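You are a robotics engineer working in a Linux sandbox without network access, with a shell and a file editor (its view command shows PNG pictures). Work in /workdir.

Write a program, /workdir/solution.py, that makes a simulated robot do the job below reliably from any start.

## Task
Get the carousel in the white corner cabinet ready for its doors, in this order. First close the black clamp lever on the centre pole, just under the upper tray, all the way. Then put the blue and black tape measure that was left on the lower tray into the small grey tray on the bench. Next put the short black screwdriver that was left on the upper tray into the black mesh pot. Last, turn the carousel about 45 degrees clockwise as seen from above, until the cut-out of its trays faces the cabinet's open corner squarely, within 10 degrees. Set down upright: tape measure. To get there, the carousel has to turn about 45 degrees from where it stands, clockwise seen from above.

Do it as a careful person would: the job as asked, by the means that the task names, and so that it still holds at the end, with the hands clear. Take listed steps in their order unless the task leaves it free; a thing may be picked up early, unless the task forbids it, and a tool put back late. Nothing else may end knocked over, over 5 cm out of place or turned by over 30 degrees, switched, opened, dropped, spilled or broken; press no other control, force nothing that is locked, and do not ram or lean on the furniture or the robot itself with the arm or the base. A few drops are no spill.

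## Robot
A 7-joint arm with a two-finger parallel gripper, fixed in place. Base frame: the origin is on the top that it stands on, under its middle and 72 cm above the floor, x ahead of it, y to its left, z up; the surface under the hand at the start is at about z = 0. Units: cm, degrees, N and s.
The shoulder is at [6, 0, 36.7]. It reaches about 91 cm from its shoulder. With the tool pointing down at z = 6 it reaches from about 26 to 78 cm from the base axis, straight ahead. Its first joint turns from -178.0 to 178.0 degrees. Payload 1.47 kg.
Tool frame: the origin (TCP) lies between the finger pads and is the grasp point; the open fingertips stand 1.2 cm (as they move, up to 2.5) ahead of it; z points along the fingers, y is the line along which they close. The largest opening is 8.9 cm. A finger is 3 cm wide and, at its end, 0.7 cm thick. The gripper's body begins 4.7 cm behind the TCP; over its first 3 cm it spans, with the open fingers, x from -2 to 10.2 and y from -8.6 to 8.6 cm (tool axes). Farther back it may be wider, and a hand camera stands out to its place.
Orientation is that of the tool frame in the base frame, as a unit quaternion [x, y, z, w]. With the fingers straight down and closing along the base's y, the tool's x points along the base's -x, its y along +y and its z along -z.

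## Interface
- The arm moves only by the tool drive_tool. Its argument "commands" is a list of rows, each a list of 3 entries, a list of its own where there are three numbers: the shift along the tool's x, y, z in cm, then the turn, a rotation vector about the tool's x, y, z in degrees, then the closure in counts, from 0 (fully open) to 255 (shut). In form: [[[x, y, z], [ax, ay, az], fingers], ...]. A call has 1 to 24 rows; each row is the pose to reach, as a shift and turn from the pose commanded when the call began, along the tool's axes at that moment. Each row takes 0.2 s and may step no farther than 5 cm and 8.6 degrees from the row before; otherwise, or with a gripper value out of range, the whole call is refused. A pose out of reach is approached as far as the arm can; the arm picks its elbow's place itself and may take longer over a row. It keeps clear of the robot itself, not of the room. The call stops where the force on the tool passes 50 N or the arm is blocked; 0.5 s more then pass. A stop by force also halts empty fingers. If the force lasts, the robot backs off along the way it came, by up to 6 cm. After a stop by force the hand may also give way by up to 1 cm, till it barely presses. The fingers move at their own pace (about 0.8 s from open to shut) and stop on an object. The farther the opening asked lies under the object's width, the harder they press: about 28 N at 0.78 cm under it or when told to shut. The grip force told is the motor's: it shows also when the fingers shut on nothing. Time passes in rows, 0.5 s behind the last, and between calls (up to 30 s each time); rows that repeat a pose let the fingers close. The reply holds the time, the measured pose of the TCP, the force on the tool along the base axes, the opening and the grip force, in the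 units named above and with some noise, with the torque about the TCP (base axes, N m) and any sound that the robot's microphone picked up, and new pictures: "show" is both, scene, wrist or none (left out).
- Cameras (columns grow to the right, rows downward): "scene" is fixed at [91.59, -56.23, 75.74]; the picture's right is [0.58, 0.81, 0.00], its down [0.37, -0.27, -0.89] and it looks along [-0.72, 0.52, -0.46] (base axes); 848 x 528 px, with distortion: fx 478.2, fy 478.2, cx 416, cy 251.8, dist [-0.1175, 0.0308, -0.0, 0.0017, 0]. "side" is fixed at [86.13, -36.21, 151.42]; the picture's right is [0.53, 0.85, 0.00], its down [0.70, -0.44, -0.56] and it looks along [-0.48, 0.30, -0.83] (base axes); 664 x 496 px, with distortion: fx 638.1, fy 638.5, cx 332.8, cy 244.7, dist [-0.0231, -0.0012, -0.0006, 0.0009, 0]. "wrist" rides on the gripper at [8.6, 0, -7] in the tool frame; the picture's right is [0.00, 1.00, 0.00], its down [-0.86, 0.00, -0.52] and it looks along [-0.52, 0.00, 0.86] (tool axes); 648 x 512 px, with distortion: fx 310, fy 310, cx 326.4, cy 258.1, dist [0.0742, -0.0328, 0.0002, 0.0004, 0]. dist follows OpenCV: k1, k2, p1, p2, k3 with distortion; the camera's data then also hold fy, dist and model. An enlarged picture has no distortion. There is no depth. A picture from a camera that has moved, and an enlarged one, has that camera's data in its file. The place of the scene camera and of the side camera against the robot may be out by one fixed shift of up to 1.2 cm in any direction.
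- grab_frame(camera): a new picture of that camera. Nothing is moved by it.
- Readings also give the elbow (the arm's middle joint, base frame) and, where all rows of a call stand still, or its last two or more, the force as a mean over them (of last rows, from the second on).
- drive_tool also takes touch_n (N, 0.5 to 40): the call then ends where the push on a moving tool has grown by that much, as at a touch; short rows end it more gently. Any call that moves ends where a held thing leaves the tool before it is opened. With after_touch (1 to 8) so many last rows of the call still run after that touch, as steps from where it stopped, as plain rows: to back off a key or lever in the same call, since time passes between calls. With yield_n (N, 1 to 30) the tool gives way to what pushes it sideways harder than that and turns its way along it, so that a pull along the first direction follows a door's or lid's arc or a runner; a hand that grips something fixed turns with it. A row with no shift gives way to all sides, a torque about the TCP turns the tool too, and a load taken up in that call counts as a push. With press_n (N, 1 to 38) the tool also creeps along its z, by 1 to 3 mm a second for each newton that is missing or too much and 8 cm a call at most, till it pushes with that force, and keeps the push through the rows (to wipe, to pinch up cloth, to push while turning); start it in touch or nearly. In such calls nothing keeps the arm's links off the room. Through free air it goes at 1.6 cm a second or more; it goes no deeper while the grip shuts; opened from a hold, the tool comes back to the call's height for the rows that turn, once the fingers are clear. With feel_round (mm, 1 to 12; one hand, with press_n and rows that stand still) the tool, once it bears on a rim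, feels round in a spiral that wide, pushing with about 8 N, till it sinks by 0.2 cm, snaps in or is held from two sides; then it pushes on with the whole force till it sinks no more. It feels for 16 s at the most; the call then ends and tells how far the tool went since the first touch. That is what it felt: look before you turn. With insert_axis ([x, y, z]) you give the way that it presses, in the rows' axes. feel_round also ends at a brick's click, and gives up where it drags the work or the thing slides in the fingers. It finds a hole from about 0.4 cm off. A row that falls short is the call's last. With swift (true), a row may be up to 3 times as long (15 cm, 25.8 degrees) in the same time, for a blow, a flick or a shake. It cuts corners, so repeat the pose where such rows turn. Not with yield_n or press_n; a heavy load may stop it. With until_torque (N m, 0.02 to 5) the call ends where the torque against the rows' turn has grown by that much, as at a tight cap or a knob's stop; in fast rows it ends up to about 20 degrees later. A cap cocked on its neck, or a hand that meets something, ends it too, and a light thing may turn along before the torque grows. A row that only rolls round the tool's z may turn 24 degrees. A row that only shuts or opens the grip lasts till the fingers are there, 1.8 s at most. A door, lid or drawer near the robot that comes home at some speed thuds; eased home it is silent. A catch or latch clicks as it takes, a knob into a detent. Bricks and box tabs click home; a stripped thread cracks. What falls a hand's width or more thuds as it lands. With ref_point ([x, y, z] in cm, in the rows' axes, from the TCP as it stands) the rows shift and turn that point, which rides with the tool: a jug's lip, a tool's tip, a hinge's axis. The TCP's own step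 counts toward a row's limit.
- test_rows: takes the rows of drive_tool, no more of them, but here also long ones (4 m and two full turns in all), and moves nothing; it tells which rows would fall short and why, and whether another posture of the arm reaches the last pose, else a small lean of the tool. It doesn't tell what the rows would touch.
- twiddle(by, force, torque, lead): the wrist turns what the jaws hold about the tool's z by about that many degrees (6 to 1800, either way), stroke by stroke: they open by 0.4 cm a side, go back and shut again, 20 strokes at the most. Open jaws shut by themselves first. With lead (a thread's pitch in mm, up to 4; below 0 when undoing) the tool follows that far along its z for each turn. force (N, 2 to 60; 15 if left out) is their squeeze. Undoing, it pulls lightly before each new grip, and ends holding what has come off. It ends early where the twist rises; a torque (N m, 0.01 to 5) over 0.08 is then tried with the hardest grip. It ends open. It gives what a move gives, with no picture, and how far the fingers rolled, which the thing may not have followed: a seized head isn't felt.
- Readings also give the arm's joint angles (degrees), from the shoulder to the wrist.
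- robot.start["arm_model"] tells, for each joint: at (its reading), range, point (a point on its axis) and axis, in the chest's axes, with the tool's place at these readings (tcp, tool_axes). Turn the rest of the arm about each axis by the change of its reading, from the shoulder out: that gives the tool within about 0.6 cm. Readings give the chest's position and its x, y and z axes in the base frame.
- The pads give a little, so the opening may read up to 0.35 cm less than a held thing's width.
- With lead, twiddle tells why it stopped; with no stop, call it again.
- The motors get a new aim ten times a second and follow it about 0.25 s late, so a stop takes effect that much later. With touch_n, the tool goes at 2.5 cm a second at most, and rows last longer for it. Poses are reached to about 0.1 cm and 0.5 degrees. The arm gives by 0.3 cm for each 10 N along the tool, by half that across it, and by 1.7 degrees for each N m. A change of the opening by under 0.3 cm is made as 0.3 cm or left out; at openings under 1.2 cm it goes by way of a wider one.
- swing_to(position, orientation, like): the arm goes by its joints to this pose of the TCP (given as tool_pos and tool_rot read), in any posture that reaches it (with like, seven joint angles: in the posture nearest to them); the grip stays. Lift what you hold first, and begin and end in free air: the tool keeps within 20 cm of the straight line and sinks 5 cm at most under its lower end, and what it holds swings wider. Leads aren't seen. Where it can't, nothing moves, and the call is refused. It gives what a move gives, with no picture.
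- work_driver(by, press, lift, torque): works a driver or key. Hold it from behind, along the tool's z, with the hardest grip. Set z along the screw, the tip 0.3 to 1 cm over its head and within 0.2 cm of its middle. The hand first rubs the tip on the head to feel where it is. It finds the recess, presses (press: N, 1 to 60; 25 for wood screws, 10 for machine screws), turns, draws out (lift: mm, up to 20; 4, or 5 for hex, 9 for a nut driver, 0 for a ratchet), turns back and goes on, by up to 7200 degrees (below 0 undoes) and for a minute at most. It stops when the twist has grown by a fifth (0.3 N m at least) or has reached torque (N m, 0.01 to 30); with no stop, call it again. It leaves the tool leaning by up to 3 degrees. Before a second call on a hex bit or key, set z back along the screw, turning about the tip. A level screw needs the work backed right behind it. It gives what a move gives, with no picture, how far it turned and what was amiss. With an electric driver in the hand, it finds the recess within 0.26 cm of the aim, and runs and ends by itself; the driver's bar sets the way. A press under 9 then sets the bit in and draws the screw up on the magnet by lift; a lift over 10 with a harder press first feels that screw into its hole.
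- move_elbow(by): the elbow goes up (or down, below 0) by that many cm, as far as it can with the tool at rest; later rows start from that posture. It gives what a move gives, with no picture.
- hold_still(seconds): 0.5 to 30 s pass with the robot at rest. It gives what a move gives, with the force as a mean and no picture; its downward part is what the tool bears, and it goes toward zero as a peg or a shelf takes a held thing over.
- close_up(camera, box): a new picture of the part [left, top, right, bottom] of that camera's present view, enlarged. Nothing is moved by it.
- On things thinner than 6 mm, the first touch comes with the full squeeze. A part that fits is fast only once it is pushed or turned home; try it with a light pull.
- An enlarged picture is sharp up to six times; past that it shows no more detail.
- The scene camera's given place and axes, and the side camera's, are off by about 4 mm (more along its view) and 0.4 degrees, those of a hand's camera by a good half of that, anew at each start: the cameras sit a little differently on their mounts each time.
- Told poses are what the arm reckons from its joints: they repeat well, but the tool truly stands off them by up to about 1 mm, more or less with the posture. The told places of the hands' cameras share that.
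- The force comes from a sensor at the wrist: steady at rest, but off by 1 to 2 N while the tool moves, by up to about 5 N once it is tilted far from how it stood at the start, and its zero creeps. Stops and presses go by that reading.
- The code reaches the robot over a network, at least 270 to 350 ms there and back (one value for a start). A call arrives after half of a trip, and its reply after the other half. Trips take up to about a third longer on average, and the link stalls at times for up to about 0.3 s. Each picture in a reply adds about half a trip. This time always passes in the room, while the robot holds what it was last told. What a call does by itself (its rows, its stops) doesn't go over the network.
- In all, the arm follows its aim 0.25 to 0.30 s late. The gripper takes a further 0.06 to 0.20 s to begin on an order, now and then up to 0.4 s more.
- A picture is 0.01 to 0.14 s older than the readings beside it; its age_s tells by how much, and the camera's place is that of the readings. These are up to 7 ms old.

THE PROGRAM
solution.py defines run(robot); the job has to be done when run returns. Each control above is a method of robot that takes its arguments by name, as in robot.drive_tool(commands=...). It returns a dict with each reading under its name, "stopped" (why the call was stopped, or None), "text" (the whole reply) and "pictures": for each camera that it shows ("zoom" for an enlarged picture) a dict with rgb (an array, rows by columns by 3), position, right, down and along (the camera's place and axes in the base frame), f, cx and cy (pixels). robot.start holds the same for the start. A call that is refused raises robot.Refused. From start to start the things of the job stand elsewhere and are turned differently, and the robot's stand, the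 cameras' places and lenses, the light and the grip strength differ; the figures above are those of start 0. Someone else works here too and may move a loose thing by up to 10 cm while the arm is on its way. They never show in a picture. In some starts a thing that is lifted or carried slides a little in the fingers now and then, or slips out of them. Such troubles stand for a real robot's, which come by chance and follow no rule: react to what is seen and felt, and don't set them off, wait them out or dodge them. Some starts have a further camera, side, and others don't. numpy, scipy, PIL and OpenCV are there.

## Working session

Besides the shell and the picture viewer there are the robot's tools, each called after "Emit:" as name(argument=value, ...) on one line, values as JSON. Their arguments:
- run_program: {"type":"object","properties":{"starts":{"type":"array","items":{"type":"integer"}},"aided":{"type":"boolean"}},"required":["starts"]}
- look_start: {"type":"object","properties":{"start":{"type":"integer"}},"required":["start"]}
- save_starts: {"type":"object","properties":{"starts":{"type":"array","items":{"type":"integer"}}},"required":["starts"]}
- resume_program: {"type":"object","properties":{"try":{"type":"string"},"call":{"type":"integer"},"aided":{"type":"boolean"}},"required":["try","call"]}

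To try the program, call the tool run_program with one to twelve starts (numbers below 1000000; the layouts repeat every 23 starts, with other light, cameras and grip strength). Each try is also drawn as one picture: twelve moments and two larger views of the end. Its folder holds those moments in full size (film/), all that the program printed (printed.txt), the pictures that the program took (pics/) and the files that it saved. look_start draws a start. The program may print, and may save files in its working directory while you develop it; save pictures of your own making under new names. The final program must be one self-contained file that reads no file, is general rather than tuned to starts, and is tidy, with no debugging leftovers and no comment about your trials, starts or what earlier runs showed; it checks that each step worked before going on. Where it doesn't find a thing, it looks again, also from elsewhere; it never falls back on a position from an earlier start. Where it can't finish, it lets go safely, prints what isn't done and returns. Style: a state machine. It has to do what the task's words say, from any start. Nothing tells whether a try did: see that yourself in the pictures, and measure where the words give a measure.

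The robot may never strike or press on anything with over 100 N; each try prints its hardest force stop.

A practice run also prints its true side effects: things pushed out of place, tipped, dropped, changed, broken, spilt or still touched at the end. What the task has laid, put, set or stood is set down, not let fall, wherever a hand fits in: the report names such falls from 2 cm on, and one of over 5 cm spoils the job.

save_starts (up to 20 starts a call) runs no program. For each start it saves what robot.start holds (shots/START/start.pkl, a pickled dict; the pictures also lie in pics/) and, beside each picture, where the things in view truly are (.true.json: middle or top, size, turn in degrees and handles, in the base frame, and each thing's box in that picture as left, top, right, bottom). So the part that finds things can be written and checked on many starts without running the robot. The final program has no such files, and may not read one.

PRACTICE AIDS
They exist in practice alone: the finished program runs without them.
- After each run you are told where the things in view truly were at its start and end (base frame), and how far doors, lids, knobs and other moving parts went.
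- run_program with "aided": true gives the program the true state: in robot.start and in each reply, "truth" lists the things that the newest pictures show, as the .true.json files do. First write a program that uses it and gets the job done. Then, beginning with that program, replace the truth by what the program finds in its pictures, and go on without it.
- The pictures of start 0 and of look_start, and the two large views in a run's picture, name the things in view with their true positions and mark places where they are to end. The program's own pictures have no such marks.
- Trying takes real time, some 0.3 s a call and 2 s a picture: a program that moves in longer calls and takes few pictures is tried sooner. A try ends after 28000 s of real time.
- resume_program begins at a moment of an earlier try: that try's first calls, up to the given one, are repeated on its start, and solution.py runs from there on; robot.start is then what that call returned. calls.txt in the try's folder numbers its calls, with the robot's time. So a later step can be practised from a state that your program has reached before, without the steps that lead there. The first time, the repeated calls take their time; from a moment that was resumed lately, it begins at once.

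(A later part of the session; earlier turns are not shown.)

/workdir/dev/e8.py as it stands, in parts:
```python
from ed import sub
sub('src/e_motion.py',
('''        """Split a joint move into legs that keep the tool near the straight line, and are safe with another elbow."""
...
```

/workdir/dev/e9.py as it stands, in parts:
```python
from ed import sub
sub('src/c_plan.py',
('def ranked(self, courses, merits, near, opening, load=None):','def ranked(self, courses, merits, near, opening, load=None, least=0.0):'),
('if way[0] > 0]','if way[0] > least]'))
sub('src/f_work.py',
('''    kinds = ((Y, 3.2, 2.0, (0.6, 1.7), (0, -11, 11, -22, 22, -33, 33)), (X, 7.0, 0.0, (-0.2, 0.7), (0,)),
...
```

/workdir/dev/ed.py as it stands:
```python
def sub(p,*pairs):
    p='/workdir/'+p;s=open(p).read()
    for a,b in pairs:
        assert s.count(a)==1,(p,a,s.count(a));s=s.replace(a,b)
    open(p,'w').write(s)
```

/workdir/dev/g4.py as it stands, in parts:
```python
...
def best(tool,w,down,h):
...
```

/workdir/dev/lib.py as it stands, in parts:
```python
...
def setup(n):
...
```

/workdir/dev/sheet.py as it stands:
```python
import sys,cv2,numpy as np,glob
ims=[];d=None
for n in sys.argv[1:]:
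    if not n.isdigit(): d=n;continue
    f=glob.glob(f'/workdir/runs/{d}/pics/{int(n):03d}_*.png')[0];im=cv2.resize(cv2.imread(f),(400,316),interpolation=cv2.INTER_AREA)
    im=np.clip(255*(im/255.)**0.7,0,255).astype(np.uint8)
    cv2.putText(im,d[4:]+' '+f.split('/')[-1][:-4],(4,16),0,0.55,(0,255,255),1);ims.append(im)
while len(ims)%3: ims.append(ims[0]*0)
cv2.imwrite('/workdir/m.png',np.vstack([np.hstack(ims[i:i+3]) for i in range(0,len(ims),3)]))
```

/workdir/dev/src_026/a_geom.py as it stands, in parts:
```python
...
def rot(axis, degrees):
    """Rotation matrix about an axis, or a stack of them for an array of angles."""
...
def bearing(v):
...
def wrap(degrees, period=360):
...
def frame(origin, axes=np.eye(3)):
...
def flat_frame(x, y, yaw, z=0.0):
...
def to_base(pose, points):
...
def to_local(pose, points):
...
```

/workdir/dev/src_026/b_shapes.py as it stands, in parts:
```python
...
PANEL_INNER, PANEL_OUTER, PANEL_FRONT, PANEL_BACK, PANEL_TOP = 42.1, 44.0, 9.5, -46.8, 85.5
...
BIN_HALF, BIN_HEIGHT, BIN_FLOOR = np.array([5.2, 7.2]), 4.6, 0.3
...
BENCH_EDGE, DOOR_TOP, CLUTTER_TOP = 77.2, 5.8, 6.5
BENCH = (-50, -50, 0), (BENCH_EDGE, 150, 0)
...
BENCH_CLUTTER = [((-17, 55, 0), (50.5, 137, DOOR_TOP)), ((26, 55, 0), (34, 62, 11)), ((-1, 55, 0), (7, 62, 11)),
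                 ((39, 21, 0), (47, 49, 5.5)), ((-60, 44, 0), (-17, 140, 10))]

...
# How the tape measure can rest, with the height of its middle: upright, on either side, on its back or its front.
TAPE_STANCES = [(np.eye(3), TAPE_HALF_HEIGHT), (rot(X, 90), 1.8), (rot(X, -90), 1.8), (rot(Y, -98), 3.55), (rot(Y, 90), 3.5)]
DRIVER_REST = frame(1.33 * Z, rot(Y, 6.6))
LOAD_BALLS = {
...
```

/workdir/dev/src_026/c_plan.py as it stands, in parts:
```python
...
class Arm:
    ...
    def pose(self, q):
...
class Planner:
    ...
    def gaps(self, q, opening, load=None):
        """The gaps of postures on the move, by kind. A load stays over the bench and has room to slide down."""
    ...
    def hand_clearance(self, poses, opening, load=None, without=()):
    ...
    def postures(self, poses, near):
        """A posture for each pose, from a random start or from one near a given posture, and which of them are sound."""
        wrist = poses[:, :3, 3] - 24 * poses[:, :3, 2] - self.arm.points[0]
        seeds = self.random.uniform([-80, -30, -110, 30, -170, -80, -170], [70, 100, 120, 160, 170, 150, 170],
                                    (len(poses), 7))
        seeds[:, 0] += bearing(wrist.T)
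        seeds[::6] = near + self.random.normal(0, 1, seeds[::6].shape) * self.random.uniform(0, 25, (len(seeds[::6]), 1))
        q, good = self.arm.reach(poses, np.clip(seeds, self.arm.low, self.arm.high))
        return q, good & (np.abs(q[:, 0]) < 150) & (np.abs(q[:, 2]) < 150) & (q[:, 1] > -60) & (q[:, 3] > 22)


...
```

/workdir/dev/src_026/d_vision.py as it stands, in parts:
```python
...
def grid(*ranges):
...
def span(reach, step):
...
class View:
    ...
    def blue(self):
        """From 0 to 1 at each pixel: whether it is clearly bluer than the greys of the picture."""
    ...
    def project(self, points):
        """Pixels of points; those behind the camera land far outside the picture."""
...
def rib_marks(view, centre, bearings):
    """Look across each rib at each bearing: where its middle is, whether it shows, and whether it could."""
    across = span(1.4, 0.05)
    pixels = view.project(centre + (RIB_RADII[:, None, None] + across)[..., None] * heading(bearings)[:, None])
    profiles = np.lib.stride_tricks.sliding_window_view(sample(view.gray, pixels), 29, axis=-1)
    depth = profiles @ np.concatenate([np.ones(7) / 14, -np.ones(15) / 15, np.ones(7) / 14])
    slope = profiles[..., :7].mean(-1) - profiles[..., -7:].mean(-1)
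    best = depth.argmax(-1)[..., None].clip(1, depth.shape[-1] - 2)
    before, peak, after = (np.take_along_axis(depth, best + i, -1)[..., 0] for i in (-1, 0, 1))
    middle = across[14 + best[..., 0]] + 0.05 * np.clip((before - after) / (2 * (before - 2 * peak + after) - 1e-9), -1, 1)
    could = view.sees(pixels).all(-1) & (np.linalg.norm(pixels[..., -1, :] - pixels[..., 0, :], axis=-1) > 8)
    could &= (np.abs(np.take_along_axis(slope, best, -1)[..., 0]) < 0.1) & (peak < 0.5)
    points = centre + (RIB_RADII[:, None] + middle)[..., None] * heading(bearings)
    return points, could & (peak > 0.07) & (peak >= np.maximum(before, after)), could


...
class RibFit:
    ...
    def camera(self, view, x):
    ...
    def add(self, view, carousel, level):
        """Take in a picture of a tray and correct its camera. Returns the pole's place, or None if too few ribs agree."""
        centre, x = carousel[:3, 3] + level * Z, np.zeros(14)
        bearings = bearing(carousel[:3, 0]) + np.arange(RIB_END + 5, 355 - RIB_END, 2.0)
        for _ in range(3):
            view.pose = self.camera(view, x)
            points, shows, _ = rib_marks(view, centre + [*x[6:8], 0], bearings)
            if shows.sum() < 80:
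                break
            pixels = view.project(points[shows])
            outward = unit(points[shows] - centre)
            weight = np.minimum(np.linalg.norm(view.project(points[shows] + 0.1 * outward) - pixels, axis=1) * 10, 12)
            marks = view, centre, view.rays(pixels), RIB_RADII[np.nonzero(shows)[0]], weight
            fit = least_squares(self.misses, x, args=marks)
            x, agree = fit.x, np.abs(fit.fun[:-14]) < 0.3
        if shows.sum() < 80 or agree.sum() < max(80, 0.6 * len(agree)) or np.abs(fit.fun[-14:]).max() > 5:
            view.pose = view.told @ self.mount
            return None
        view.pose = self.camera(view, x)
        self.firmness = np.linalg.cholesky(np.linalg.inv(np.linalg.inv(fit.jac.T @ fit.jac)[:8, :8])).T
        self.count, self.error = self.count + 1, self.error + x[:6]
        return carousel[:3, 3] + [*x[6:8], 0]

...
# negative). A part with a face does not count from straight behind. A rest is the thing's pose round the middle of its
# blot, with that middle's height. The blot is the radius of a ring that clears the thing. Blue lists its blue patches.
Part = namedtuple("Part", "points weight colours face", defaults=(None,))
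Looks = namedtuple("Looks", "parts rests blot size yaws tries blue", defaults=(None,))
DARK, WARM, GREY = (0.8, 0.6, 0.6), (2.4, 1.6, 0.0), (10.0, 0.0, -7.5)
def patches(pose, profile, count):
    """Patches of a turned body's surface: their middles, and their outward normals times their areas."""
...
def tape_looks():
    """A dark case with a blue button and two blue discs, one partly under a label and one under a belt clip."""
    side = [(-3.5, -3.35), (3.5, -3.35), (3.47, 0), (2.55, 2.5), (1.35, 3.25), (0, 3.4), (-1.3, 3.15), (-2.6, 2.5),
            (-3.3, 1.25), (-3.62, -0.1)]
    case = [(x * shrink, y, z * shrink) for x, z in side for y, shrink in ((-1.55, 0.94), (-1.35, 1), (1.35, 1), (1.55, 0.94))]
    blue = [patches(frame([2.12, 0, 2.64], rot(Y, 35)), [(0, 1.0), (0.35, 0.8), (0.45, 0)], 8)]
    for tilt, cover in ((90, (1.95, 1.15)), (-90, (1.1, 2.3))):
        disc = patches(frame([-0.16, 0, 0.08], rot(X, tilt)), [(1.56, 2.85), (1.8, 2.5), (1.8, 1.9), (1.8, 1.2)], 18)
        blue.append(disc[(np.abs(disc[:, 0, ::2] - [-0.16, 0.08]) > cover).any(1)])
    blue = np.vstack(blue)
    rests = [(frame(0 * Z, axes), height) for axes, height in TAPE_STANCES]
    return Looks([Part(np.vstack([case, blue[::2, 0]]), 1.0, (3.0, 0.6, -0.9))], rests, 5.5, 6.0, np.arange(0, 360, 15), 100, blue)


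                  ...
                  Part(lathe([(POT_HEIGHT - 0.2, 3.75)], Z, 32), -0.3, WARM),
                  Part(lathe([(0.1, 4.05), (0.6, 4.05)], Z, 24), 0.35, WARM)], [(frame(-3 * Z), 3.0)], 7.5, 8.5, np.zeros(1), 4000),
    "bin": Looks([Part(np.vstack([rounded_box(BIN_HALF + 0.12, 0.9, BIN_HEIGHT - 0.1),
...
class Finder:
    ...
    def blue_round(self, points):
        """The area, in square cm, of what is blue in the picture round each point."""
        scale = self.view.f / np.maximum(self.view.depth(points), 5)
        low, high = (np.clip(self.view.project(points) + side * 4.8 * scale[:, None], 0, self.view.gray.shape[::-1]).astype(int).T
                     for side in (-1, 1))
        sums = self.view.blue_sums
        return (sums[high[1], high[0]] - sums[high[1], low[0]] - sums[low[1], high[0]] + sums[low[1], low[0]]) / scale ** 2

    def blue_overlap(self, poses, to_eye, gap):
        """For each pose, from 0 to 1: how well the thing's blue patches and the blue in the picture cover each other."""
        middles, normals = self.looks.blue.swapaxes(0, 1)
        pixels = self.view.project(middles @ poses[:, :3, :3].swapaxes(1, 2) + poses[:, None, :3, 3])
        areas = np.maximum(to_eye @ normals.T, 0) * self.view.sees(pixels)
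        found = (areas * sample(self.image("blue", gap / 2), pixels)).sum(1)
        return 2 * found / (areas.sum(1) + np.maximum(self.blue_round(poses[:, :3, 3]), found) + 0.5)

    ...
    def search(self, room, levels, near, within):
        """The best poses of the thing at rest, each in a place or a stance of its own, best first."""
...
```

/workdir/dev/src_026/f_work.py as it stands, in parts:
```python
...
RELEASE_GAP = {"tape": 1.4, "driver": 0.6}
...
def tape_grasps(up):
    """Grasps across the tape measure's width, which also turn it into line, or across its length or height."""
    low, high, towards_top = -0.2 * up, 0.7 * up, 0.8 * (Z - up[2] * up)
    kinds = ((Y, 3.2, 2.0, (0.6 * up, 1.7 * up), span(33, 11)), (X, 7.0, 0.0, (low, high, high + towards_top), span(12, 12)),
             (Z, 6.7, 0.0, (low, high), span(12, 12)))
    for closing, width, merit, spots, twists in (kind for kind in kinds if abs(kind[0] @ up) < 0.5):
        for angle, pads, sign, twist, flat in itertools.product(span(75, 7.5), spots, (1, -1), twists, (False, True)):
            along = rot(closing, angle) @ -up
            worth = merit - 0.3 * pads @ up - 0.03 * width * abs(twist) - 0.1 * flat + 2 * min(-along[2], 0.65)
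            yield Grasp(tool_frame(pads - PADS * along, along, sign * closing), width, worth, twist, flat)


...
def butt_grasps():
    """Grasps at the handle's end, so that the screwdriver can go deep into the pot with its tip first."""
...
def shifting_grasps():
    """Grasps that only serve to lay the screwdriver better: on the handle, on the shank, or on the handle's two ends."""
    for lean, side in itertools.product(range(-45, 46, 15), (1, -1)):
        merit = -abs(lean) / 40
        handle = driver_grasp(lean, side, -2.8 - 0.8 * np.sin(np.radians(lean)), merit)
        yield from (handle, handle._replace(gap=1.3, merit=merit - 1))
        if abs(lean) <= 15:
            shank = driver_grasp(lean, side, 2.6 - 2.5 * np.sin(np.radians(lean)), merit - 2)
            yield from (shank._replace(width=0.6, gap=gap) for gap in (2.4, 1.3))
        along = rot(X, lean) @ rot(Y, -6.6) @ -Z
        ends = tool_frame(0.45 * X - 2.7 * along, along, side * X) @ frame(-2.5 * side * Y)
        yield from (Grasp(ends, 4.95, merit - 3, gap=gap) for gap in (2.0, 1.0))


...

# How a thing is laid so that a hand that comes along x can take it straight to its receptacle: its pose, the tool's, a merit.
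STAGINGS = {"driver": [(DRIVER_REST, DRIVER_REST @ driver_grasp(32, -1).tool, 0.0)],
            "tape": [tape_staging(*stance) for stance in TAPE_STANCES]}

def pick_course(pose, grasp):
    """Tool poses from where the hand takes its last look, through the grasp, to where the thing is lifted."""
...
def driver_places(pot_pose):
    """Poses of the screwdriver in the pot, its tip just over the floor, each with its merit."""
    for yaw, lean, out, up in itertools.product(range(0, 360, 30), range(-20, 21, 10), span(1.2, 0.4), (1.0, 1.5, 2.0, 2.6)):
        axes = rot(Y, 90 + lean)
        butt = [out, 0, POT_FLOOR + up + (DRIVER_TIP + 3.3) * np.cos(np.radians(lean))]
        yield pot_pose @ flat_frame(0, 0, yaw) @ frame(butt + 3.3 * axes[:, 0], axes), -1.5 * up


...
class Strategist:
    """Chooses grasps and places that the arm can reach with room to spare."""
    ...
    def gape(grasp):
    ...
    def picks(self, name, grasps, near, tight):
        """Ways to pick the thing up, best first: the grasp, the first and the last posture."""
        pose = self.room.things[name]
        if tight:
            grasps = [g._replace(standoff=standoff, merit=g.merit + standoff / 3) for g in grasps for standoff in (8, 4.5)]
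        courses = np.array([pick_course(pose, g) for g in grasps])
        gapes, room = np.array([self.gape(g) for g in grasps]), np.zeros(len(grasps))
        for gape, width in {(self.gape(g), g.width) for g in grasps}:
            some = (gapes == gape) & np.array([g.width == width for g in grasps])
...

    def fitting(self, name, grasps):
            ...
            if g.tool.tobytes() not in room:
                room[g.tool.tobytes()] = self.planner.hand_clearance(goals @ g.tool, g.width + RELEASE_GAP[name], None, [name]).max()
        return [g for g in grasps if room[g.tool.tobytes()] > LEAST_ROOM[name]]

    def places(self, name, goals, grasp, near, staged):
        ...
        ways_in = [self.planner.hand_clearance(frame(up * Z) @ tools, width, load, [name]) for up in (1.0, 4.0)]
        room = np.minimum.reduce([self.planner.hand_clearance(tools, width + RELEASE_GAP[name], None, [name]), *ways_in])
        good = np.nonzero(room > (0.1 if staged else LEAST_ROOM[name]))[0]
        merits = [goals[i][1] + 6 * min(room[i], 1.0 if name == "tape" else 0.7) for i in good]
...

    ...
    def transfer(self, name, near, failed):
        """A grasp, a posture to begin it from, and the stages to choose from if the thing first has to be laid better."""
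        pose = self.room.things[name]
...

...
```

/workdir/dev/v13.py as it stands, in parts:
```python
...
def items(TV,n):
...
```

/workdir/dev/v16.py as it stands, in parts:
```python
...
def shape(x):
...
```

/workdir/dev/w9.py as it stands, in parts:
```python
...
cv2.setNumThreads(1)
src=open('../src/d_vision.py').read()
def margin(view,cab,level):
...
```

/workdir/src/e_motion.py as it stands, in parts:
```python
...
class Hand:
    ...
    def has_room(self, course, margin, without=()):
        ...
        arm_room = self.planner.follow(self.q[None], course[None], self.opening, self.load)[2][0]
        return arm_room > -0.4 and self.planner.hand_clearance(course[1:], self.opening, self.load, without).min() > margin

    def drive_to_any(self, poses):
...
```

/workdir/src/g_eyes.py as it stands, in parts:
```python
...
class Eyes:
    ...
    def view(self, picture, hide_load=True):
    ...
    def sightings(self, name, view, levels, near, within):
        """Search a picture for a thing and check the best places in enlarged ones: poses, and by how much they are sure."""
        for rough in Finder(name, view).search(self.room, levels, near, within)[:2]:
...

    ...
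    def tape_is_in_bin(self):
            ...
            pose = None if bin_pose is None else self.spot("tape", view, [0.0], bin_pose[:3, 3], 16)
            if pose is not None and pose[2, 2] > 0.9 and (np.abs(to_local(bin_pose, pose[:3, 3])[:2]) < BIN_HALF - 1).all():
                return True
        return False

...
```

```bash
cd /workdir/dev && cat g13.py; echo ----; cat g15.py; echo ----; cat drop.py; echo ---; cat rundrop.py | tail -30; cat > x15.py <<'EOF'
from lib import *
import json
np.set_printoptions(precision=1,suppress=True,linewidth=200)
rows={}
for n in range(23):
    room,arm,pl,q=setup(n)
    for f in glob.glob(f'../shots/{n}/**/*.true.json',recursive=True)+glob.glob(f'../shots/{n}/*.true.json'):
        J=json.load(open(f));J=J if isinstance(J,list) else J.get('things',J)
        for t in J:
            if 'centre' in t: rows.setdefault(t['name'],{})[n]=[*(to_local(room.cabinet,t['centre'])@rot(Z,-45)),wrap(t.get('yaw',0)-bearing(room.cabinet[:3,0])+45,180),*t.get('size',[0,0,0])]
for k,v in rows.items():
    a=np.array(list(v.values()));print(k,len(a),a.min(0),a.max(0)[:4])
EOF
python x15.py
```

```text
import os
from lib import *
from multiprocessing import Pool
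cv2.setNumThreads(1)
PATHS=pickle.load(open('paths.pkl','rb'))
def case(seed,name,mode):
    R=np.random.default_rng(seed)
    while 1:
        n,*p=PATHS[name][R.integers(len(PATHS[name]))];n=int(n);p=np.array(p)
        room,arm,pl,q0=setup(n);room.lever_opening=0
        if name=='driver': room.things['tape']=room.things['bin']@frame(3.65*Z)
        del room.things[name]
        for _ in range(5):
            at=p+R.normal(0,3 if name=='tape' else 8,3)*[1,1,0];lev=room.level_under(at)
            if mode!='any' and lev!=float(mode): continue
            st=TAPE_STANCES[R.choice(5,p=[.3,.28,.28,.07,.07])]
            rest=DRIVER_REST if name=='driver' else frame(st[1]*Z,st[0])
            P=flat_frame(*at[:2],R.uniform(0,360),lev)@rest
            if not room.has_surface(lev,P[:3,3]) or room.over_bench(P[:3,3])<3: continue
            b=LOAD_BALLS[name];pts=to_base(P,b[:,:3])
            if lev in(LOWER_TRAY,UPPER_TRAY): gap=(-outside_rail(to_local(room.carousel,pts))-b[:,3]).min()
            else: gap=(room.distance(pts*[1,1,0]+(lev+3)*Z)-np.minimum(b[:,3],2.9)).min()
            if gap>0: room.things[name]=P;return n,room,arm,pl,q0,lev,gap
def one(a):
    seed,name,mode=a;n,room,arm,pl,q0,lev,gap=case(*a);S=Strategist(pl);t0=time.time()
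    P=room.things[name];c=np.linalg.inv(room.cabinet)@P;o='%3d L%2d %s z%.0f up %s (%.0f %.0f) yaw %4.0f gap %.1f '%(seed,n,name,lev,np.round(P[2,:3]).astype(int),c[0,3],c[1,3],bearing(c[:3,0]),gap)
    for k in range(3):
        try: g,first,st=S.transfer(name,q0,[])
        except Setback as e: o+=' FAIL';break
        T=pick_course(room.things[name],g)[3]
        last=arm.reach(pick_course(room.things[name],g)[-1],first)[0][0]
        P=room.things.pop(name);w=S.places(name,st or S.goals(name),g,last,bool(st))
        if not w: o+=' NOPLACE';break
        goal=w[0][0]@np.linalg.inv(g.tool)
        o+='| w%.1f g%.1f t%d s%d lean %.0f '%(g.width,g.gap,g.twist,g.standoff,np.degrees(np.arccos(-T[2,2])))
        if not st: break
        o+='STAGE %.0f '%goal[2,3];room.things[name]=goal
    return o+' %.0fs'%(time.time()-t0)
if __name__=='__main__':
    res=list(Pool(2).imap(one,[(s,sys.argv[1],sys.argv[2]) for s in eval(sys.argv[3])]))
    for r in res:
        if 'FAIL' in r or 'NOPL' in r or len(sys.argv)>4 or r.count('STAGE')>1: print(r)
    print(Counter(' '.join(w for w in r.split() if w[0]=='w' or w in('FAIL','NOPLACE') or w[0]=='z') for r in res), max(float(r.split()[-1][:-1]) for r in res))
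----
from lib import *
from multiprocessing import Pool
cv2.setNumThreads(1)
n=int(sys.argv[1]);room,arm,pl,q0=setup(n);room.lever_opening=0;room.things={}
def cell(a):
    x,y=a;p=to_base(room.cabinet,[x,y,0]);out=[]
    if room.distance(p[None]+1.8*Z)[0]<1.7: return ' ##'
    for opening,z in((8.89,2.5),(0,3.6)):
        poses=[];az=[]
        for yaw in range(0,360,15):
            for lean in (0,15,30,45,60,72):
                al=rot(Z,yaw)@rot(Y,lean)@-Z
                for roll in ((90,270) if opening else (0,90,180,270)):
                    cl=rot(al,roll)@rot(Z,yaw)@rot(Y,lean)@X
                    t=tool_frame(p+z*Z-(0.9 if opening else 2.5)*al,al,cl);poses.append(t);az.append(yaw)
        poses=np.array(poses);az=np.array(az)
        ok=pl.hand_clearance(poses,opening)>0.15
        if ok.any():
            idx=np.nonzero(ok)[0];q,good=pl.postures(np.repeat(poses[idx],8,axis=0),q0)
            if good.any(): good[good]=(pl.arm_clearance(q[good],opening)>-0.5)&(pl.elbow_gap(arm.links(q[good]))>0)
            ok[idx]=good.reshape(-1,8).any(1)
        out.append(len(set(az[ok]%90)) if opening else ok.any())
    return ' %d%s'%(out[0],'t' if out[1] else '.')
xs=range(20,60,3);ys=range(-21,31,3)
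R=Pool(2).map(cell,[(x,y) for x in xs for y in ys])
print('   '+''.join('%3d'%y for y in ys))
for i,x in enumerate(xs): print('%3d'%x+''.join(R[i*len(ys):(i+1)*len(ys)]))
----
exec_run=None
_cmd=Hand.command
DROP={}
def _command(s,control,**k):
    r=_cmd(s,control,**k)
    if control=='swing_to' and s.load is not None and JOB:
        job=JOB[0];name=job.step
        if not DROP:
            R=np.random.default_rng(int(np.asarray(s.robot.start['pictures']['wrist']['rgb'],float).sum()))
            DROP.update(tape=int(R.integers(3,30)),driver=int(R.integers(3,20)))
        if name=='tape' or not job.stages: DROP[name]-=1
        if DROP[name]==0:
            DROP[name]=-1
            print('!!! test drop',name,'cab',np.round(to_local(job.room.cabinet,s.pose[:3,3])),np.round(s.pose[:3,3]))
            s.robot.drive_tool(commands=[[[0,0,0],[0,0,0],max(0,int(255*(1-(s.opening+1.5)/8.89)))]])
            s.robot.hold_still(seconds=0.5)
            s.note(s.robot.drive_tool(commands=[[[0,0,0],[0,0,0],255]]))
    return r
Hand.command=_command
---
    robot=Tap(robot)
    import io,sys,contextlib,traceback
    buf=io.StringIO()
    try:
        with contextlib.redirect_stdout(buf):
            try: JOB[:]=[Job(robot)];JOB[0].run()
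            except Exception: print('CRASH',traceback.format_exc())
    finally:
        robot.save();open('full.txt','w').write(buf.getvalue())
        for l in buf.getvalue().split('\n'):
            if any(k in l for k in ('setback','!!!','Not done','job is done','REFUSED','Error','CRASH')): print(l[:150])
exec_run=None
_cmd=Hand.command
DROP={}
def _command(s,control,**k):
    r=_cmd(s,control,**k)
    if control=='swing_to' and s.load is not None and JOB:
        job=JOB[0];name=job.step
        if not DROP:
            R=np.random.default_rng(int(np.asarray(s.robot.start['pictures']['wrist']['rgb'],float).sum()))
            DROP.update(tape=int(R.integers(3,30)),driver=int(R.integers(3,20)))
        if name=='tape' or not job.stages: DROP[name]-=1
        if DROP[name]==0:
            DROP[name]=-1
            print('!!! test drop',name,'cab',np.round(to_local(job.room.cabinet,s.pose[:3,3])),np.round(s.pose[:3,3]))
            s.robot.drive_tool(commands=[[[0,0,0],[0,0,0],max(0,int(255*(1-(s.opening+1.5)/8.89)))]])
            s.robot.hold_still(seconds=0.5)
            s.note(s.robot.drive_tool(commands=[[[0,0,0],[0,0,0],255]]))
    return r
Hand.command=_command
tray clamp lever 23 [  9.4  -0.6  30.8 -45.    0.    0.    0. ] [ 9.5 -0.4 30.8  0. ]
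tape measure 23 [ 10.1   3.4  12.7 -75.    7.2   3.2   6.7] [31.7 23.6 12.7 83. ]
stubby screwdriver 23 [ 10.   -0.9  42.6 -84.    9.5   3.6   3.3] [29.1 23.8 42.6 87. ]
pen pot 23 [ 59.   47.9   4.9 -86.    8.    8.    9.8] [72.2 65.5  4.9 86. ]
carousel 23 [  0.2  -3.2  16.2 -45.    0.    0.    0. ] [ 0.3 -3.  16.2  0. ]
upper left door holder 18 [ 12.8  16.9  82.1 -45.    0.    0.    0. ] [12.8 17.  82.1  0. ]
upper carousel tray 2 [ -0.   -4.5  40.  -45.    0.    0.    0. ] [ -0.   -4.5  40.  -45. ]
```

```bash
cd /workdir/dev && export OMP_NUM_THREADS=1 && cat > x16.py <<'EOF'
from lib import *
np.set_printoptions(precision=1,suppress=True,linewidth=200)
rows={}
for r in sorted(glob.glob('../runs/02[3-7]*/log.pkl')):
    n=int(r[17:-8])%23;room,arm,pl,q=setup(n)
    for e in pickle.load(open(r,'rb')):
        for t in e['truth'] or []:
            if 'centre' in t and not any(k in t['name'] for k in('tape','stubby','pot','holder','carousel','lever')): rows.setdefault(t['name'],{})[n]=[*(to_local(room.cabinet,t['centre'])@rot(Z,-45)),wrap(t.get('yaw',0)-bearing(room.cabinet[:3,0])+45,180),*t.get('size',[0,0,0])]
for k,v in rows.items():
    a=np.array(list(v.values()));print(k,len(a),a.min(0),a.max(0)[:4])
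room,arm,pl,q=setup(86%23);print(to_local(room.cabinet,[33.7,-2.1,1.6])@rot(Z,-45))
EOF
python x16.py; for nm in driver tape; do timeout 280 python g13.py $nm any "range(60)" | cut -c1-150; done
```

```text
fittings tray 18 [ 58.   67.2   2.3 -85.   11.   15.    4.5] [70.6 85.1  2.3 89. ]
screwdriver reverse button 18 [ 43.2  33.1   4.3 -45.    0.    0.    0. ] [43.3 33.2  4.3  0. ]
screwdriver forward button 18 [ 43.6  31.    4.3 -45.    0.    0.    0. ] [43.6 31.   4.3  0. ]
cordless screwdriver 18 [42.9 35.4  2.1  8.   4.2  4.2 15. ] [43.  35.5  2.1  8. ]
screwdriver battery 18 [41.9 42.9  2.1  8.   4.2  4.2  9. ] [41.9 43.   2.1  8. ]
hex key 18 [ 19.9  40.9   0.3 -70.    9.5   3.6   0.5] [ 20.   41.1   0.3 -70. ]
padded batten 18 [33.9 69.4  2.3 89.   4.5 33.   4.6] [34.  69.6  2.3 89. ]
left door panel 18 [34.4 96.4  6.   1.  30.1 80.9 10.9] [34.4 96.5  6.   1. ]
right door panel 1 [-0.9 96.5  6.  -1.  30.1 80.9 10.9] [-0.9 96.5  6.  -1. ]
front bracket screw 4 [ -6.   48.7   1.5 -45.    0.    0.    0. ] [-6.  48.9  1.5  0. ]
sponge 2 [ 64.   -0.1   1.6 -45.    0.    0.    0. ] [ 64.   -0.1   1.6 -45. ]
[41.6 49.3  1.6]
 11 L 3 driver z0 up [0 0 1] (26 9) yaw -137 gap 0.8  FAIL 0s
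 12 L 9 driver z0 up [0 0 1] (41 -10) yaw   15 gap 0.7  FAIL 0s
 15 L 8 driver z0 up [0 0 1] (42 1) yaw  143 gap 1.2  FAIL 0s
Counter({'z0 w3.5': 13, 'z6 w3.5': 10, 'z41 w3.5': 7, 'z41 w3.5 w3.5': 6, 'z0 w3.5 w3.5': 3, 'z0 w5.0 w3.5': 3, 'z0 FAIL': 3, 'z0 w0.6 w3.5': 3, 'z10 
 10 L 8 tape z0 up [ 0 -1  0] (40 28) yaw  146 gap 0.3  FAIL 3s
 13 L 6 tape z0 up [0 0 1] (38 9) yaw   71 gap 1.3  FAIL 4s
 14 L 3 tape z0 up [ 0 -1  0] (104 14) yaw  -73 gap 0.2  FAIL 3s
 16 L22 tape z0 up [ 0 -1  0] (41 -7) yaw   98 gap 1.0  FAIL 3s
 18 L 6 tape z0 up [-1  0  0] (34 11) yaw  -67 gap 1.3  FAIL 3s
 19 L12 tape z0 up [1 0 0] (30 9) yaw  -73 gap 1.3  FAIL 3s
 20 L 6 tape z0 up [0 1 0] (37 10) yaw  -40 gap 1.3  FAIL 3s
 36 L19 tape z0 up [ 0 -1  0] (48 25) yaw  -86 gap 0.3  FAIL 3s
 56 L14 tape z0 up [0 0 1] (104 21) yaw  -18 gap 0.1  FAIL 5s
 59 L 3 tape z0 up [0 0 1] (30 8) yaw  148 gap 1.3  FAIL 4s
Counter({'z6 w7.0': 14, 'z0 FAIL': 10, 'z6 w3.2': 7, 'z0 w7.0': 7, 'z0 w3.2': 6, 'z6 w7.0 w7.0': 4, 'z0 w6.7 w7.0': 3, 'z9 w6.7 w7.0': 2, 'z9 w7.0': 2
```

```bash
cd /workdir/dev && export OMP_NUM_THREADS=1 && cat > x17.py <<'EOF'
from lib import *
import lib
np.set_printoptions(precision=1,suppress=True,linewidth=200)
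room,arm,pl,q=setup(86%23);room.turn=43.9;room.lever_opening=0;room.things['tape']=room.things['bin']@frame(3.65*Z)
room.things['driver']=flat_frame(33.7,-2.1,-126)@DRIVER_REST
B=room.cabinet@flat_frame(0,0,-45);print(to_local(B,to_base(room.things['driver'],[[-4.8,0,0],[-3,0,0],[0,0,0],[4.8,0,0]])))
G=list(shifting_grasps())+list(butt_grasps())
for cl in ([((39,21,0),(47,49,5.5))],[((39.3,38,0),(44.5,47.6,4.6)),((40.2,21,0),(47,39,4.8))]):
  for edge in (55,55.7):
    BENCH_CLUTTER[3:-1]=cl;BENCH_CLUTTER[0]=((-17,edge,0),(50.5,137,DOOR_TOP))
    P=room.things['driver'];r=[]
    for g in G:
        c=np.array(pick_course(P,g._replace(standoff=4.5)));r.append(min(pl.hand_clearance(c[:4],Strategist.gape(g)).min(),pl.hand_clearance(c[3:],g.width,None,['driver']).min()))
    print(edge,[(round(r[i],2),G[i].width,G[i].gap) for i in np.argsort(r)[::-1][:5]])
EOF
python x17.py; python sheet.py 027_start86 $(ls ../runs/027_start86/pics | grep png | tail -12 | cut -d_ -f1 | head -6 | sed 's/^0*//' | tr '\n' ' ')
```

```text
[[36.9 48.5  1.9]
 [38.7 48.8  1.7]
 [41.6 49.3  1.3]
 [46.4 50.   0.8]]
55 [(np.float64(-0.84), 3.5, 3.0), (np.float64(-0.84), 3.5, 3.0), (np.float64(-0.97), 4.95, 2.0), (np.float64(-0.97), 4.95, 1.0), (np.float64(-0.97), 4.95, 1.0)]
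55.7 [(np.float64(-0.84), 3.5, 3.0), (np.float64(-0.84), 3.5, 3.0), (np.float64(-0.97), 4.95, 2.0), (np.float64(-0.97), 4.95, 1.0), (np.float64(-0.97), 4.95, 1.0)]
55 [(np.float64(0.43), 4.95, 2.0), (np.float64(0.43), 4.95, 2.0), (np.float64(0.18), 4.95, 1.0), (np.float64(0.18), 4.95, 1.0), (np.float64(0.17), 4.95, 2.0)]
55.7 [(np.float64(0.43), 4.95, 2.0), (np.float64(0.43), 4.95, 2.0), (np.float64(0.18), 4.95, 1.0), (np.float64(0.18), 4.95, 1.0), (np.float64(0.17), 4.95, 2.0)]
```

View /workdir/m.png

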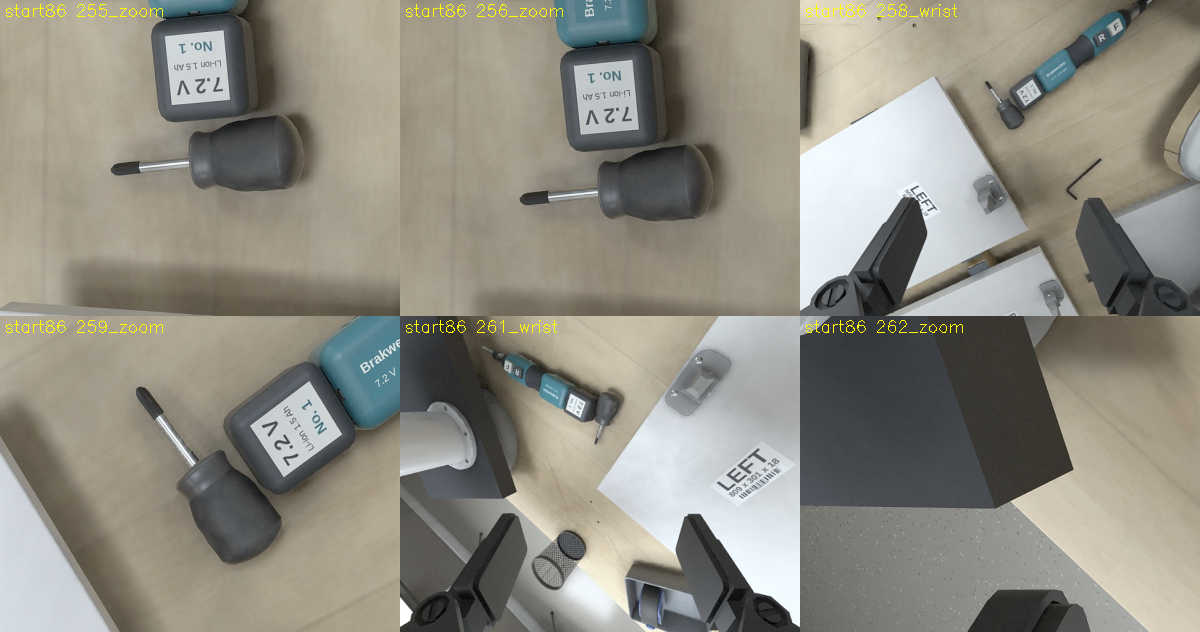

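```bash
cd /workdir && cat > /tmp/e.py <<'EOF'
import sys;sys.path.insert(0,'/workdir/dev')
from ed import sub
sub('src/b_shapes.py',('''((39, 21, 0), (47, 49, 5.5)), ((-60''','''((39.3, 38, 0), (44.5, 47.4, 4.6)), ((40.2, 21, 0), (47, 39, 5)), ((-60'''))
EOF
python /tmp/e.py; cat src/[a-h]*.py > /tmp/s.py; python - <<'EOF'
import re,ast,collections
s=open('/tmp/s.py').read()
for i,l in enumerate(s.split('\n'),1):
    if len(l)>120: print(i,len(l),l.strip()[:70])
t=ast.parse(s);names=collections.Counter(re.findall(r'[A-Za-z_][A-Za-z_0-9]*',s))
print([n for n,c in names.items() if c==1 and (re.search(r'(def|class) '+n+r'\b',s) or re.search(r'^[A-Z_, ]*\b'+n+r'\b[A-Z_, ]*=',s,re.M))])
for f in ast.walk(t):
    if isinstance(f,ast.FunctionDef):
        used={n.id for n in ast.walk(f) if isinstance(n,ast.Name) and isinstance(n.ctx,ast.Load)}
        st={n.id for n in ast.walk(f) if isinstance(n,ast.Name) and isinstance(n.ctx,ast.Store)}
        un=[a.arg for a in f.args.args if a.arg not in used and a.arg!='self']+[x for x in st-used if x!='_']
        if un: print(f.name,un)
EOF
python -m pyflakes /tmp/s.py 2>&1 | head
```

```text
212 125 TAPE_STANCES = [(np.eye(3), TAPE_HALF_HEIGHT), (rot(X, 90), 1.8), (rot
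515 121 """A posture for each pose, from a random start or from one near a giv
520 121 seeds[::6] = near + self.random.normal(0, 1, seeds[::6].shape) * self.
773 121 ((PANEL_BACK, PANEL_OUTER, 0), (PANEL_FRONT, PANEL_OUTER, 0)), ((BENCH
833 123 middle = across[14 + best[..., 0]] + 0.05 * np.clip((before - after) /
879 122 """Take in a picture of a tray and correct its camera. Returns the pol
957 127 case = [(x * shrink, y, z * shrink) for x, z in side for y, shrink in 
964 131 return Looks([Part(np.vstack([case, blue[::2, 0]]), 1.0, (3.0, 0.6, -0
984 132 Part(lathe([(0.1, 4.05), (0.6, 4.05)], Z, 24), 0.35, WARM)], [(frame(-
1043 130 low, high = (np.clip(self.view.project(points) + side * 4.8 * scale[:,
1046 123 return (sums[high[1], high[0]] - sums[high[1], low[0]] - sums[low[1], 
1049 121 """For each pose, from 0 to 1: how well the thing's blue patches and t
1241 123 return arm_room > -0.4 and self.planner.hand_clearance(course[1:], sel
1265 125 kinds = ((Y, 3.2, 2.0, (0.6 * up, 1.7 * up), span(33, 11)), (X, 7.0, 0
1292 121 """Grasps that only serve to lay the screwdriver better: on the handle
1317 126 # How a thing is laid so that a hand that comes along x can take it st
1346 125 for yaw, lean, out, up in itertools.product(range(0, 360, 30), range(-
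1390 123 grasps = [g._replace(standoff=standoff, merit=g.merit + standoff / 3) 
1408 133 room[g.tool.tobytes()] = self.planner.hand_clearance(goals @ g.tool, g
1416 121 room = np.minimum.reduce([self.planner.hand_clearance(tools, width + R
1442 122 """A grasp, a posture to begin it from, and the stages to choose from 
1587 124 """Search a picture for a thing and check the best places in enlarged 
1679 124 if pose is not None and pose[2, 2] > 0.9 and (np.abs(to_local(bin_pose
['orientation']
python3.13: No module named pyflakes
```

```bash
cd /workdir && cat > /tmp/e.py <<'EOF'
import sys;sys.path.insert(0,'/workdir/dev')
from ed import sub
sub('src/b_shapes.py',('''(rot(X, -90), 1.8), (rot(Y, -98), 3.55)''','''(rot(X, -90), 1.8),
                (rot(Y, -98), 3.55)'''))
sub('src/c_plan.py',
('"""A posture for each pose, from a random start or from one near a given posture, and which of them are sound."""','"""A posture for each pose, from a random start or from near a given posture, and which of them are sound."""'),
('''        seeds[::6] = near + self.random.normal(0, 1, seeds[::6].shape) * self.random.uniform(0, 25, (len(seeds[::6]), 1))
''','''        some = len(seeds[::6])
        seeds[::6] = near + self.random.normal(0, 1, (some, 7)) * self.random.uniform(0, 25, (some, 1))
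'''))
sub('src/d_vision.py',
('''((PANEL_BACK, PANEL_OUTER, 0), (PANEL_FRONT, PANEL_OUTER, 0)), ((BENCH''','''((PANEL_BACK, PANEL_OUTER, 0), (PANEL_FRONT, PANEL_OUTER, 0)),
              ((BENCH'''),
('''    middle = across[14 + best[..., 0]] + 0.05 * np.clip((before - after) / (2 * (before - 2 * peak + after) - 1e-9), -1, 1)
''','''    fraction = np.clip((before - after) / (2 * (before - 2 * peak + after) - 1e-9), -1, 1)
    middle = across[14 + best[..., 0]] + 0.05 * fraction
'''),
('''"""Take in a picture of a tray and correct its camera. Returns the pole's place, or None if too few ribs agree."""''','''"""Take in a picture of a tray and correct its camera. Returns the pole's place; None if few ribs agree."""'''),
('''    case = [(x * shrink, y, z * shrink) for x, z in side for y, shrink in ((-1.55, 0.94), (-1.35, 1), (1.35, 1), (1.55, 0.94))]
''','''    layers = (-1.55, 0.94), (-1.35, 1), (1.35, 1), (1.55, 0.94)
    case = [(x * shrink, y, z * shrink) for x, z in side for y, shrink in layers]
'''),
('''    return Looks([Part(np.vstack([case, blue[::2, 0]]), 1.0, (3.0, 0.6, -0.9))], rests, 5.5, 6.0, np.arange(0, 360, 15), 100, blue)
''','''    body = Part(np.vstack([case, blue[::2, 0]]), 1.0, (3.0, 0.6, -0.9))
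    return Looks([body], rests, 5.5, 6.0, np.arange(0, 360, 15), 100, blue)
'''),
('''0.35, WARM)], [(frame(-3 * Z), 3.0)]''','''0.35, WARM)],
                 [(frame(-3 * Z), 3.0)]'''),
('''        low, high = (np.clip(self.view.project(points) + side * 4.8 * scale[:, None], 0, self.view.gray.shape[::-1]).astype(int).T
                     for side in (-1, 1))
        sums = self.view.blue_sums
        return (sums[high[1], high[0]] - sums[high[1], low[0]] - sums[low[1], high[0]] + sums[low[1], low[0]]) / scale ** 2
''','''        corners = self.view.project(points) + np.array([-4.8, 4.8])[:, None, None] * scale[:, None]
        (left, top), (right, bottom) = np.clip(corners, 0, self.view.gray.shape[::-1]).astype(int).swapaxes(1, 2)
        sums = self.view.blue_sums
        return (sums[bottom, right] - sums[bottom, left] - sums[top, right] + sums[top, left]) / scale ** 2
'''),
('''"""For each pose, from 0 to 1: how well the thing's blue patches and the blue in the picture cover each other."""''','''"""For each pose, from 0 to 1: how well the thing's blue patches and the picture's blue cover each other."""'''),
('''# blot, with that middle's height. The blot is the radius of a ring that clears the thing. Blue lists its blue patches.
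''','''# blot, with that middle's height. The blot is the radius of a ring that clears the thing, the size that of a ball round
# it. A search tries so many blots at these yaws. Blue lists the thing's blue patches.
'''))
sub('src/e_motion.py',
('''        return arm_room > -0.4 and self.planner.hand_clearance(course[1:], self.opening, self.load, without).min() > margin
''','''        hand_room = self.planner.hand_clearance(course[1:], self.opening, self.load, without).min()
        return arm_room > -0.4 and hand_room > margin
'''))
sub('src/f_work.py',
('''span(33, 11)), (X, 7.0, 0.0, (low, high, high + towards_top), span(12, 12)),
''','''span(33, 11)),
             (X, 7.0, 0.0, (low, high, high + towards_top), span(12, 12)),
'''),
('''"""Grasps that only serve to lay the screwdriver better: on the handle, on the shank, or on the handle's two ends."""''','''"""Grasps that only serve to lay the screwdriver better: on the handle, the shank, or the handle's two ends."""'''),
('''# How a thing is laid so that a hand that comes along x can take it straight to its receptacle: its pose, the tool's, a merit.
''','''# How a thing is laid so that a hand that comes along x can take it straight to its receptacle:
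# its pose, the tool's pose, and a merit.
'''),
('''    for yaw, lean, out, up in itertools.product(range(0, 360, 30), range(-20, 21, 10), span(1.2, 0.4), (1.0, 1.5, 2.0, 2.6)):
''','''    for yaw, lean, out, up in grid(range(0, 360, 30), span(20, 10), span(1.2, 0.4), (1.0, 1.5, 2.0, 2.6)):
'''),
('''merit=g.merit + standoff / 3) for g in grasps for standoff''','''merit=g.merit + standoff / 3)
                      for g in grasps for standoff'''),
('''                room[g.tool.tobytes()] = self.planner.hand_clearance(goals @ g.tool, g.width + RELEASE_GAP[name], None, [name]).max()
''','''                gaps = self.planner.hand_clearance(goals @ g.tool, g.width + RELEASE_GAP[name], None, [name])
                room[g.tool.tobytes()] = gaps.max()
'''),
('''        room = np.minimum.reduce([self.planner.hand_clearance(tools, width + RELEASE_GAP[name], None, [name]), *ways_in])
''','''        letting_go = self.planner.hand_clearance(tools, width + RELEASE_GAP[name], None, [name])
        room = np.minimum.reduce([letting_go, *ways_in])
'''),
('''"""A grasp, a posture to begin it from, and the stages to choose from if the thing first has to be laid better."""''','''"""A grasp, a posture to begin it from, and stages to choose from if the thing has to be laid better first."""'''))
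sub('src/g_eyes.py',
('''"""Search a picture for a thing and check the best places in enlarged ones: poses, and by how much they are sure."""''','''"""Search a picture for a thing and check the best places in enlarged ones: poses, and how sure they are."""'''),
('''            if pose is not None and pose[2, 2] > 0.9 and (np.abs(to_local(bin_pose, pose[:3, 3])[:2]) < BIN_HALF - 1).all():
                return True
''','''            upright = pose is not None and pose[2, 2] > 0.9
            if upright and (np.abs(to_local(bin_pose, pose[:3, 3])[:2]) < BIN_HALF - 1).all():
                return True
'''))
EOF
python /tmp/e.py; cat src/[a-h]*.py > solution.py; awk 'length>120{print FILENAME": "FNR}' solution.py; cd dev; export OMP_NUM_THREADS=1; timeout 560 python g8.py tape driver | tail -8 | cut -c1-200
```

```text
15 driver (35 -1) yaw  -63 | w4 tw0 lean 0 cam+1 gap 0.9 -> tool 73 gap 0.79 tip 2.6 2.1s
16 driver (27 -12) yaw -115 | w4 tw0 lean 24 cam+1 gap 1.0 -> tool 49 gap 0.64 tip 2.1 1.9s
17 driver (22 4) yaw   55 | w4 tw0 lean 30 cam+1 gap 0.4 -> tool 30 STAGED| w4 tw0 lean 24 cam+1 gap 1.0 -> tool 49 gap 0.64 tip 2.1 7.9s
18 driver (28 -13) yaw -100 | w4 tw0 lean 40 cam+1 gap 0.9 -> tool 43 gap 0.84 tip 2.6 2.4s
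19 driver (18 -1) yaw -145 | w4 tw0 lean 32 cam+1 gap 0.9 -> tool 51 gap 0.58 tip 2.1 2.5s
20 driver (13 -14) yaw -152 | w4 tw0 lean 40 cam+1 gap 0.9 -> tool 43 gap 0.82 tip 2.6 2.1s
21 driver (17 -6) yaw -138 | w4 tw0 lean 32 cam+1 gap 0.9 -> tool 51 gap 0.58 tip 2.1 2.0s
22 driver (21 -5) yaw   37 | w4 tw0 lean 45 cam+1 gap 0.9 -> tool 45 STAGED| w4 tw0 lean 24 cam+1 gap 1.0 -> tool 49 gap 0.64 tip 2.1 4.9s
```

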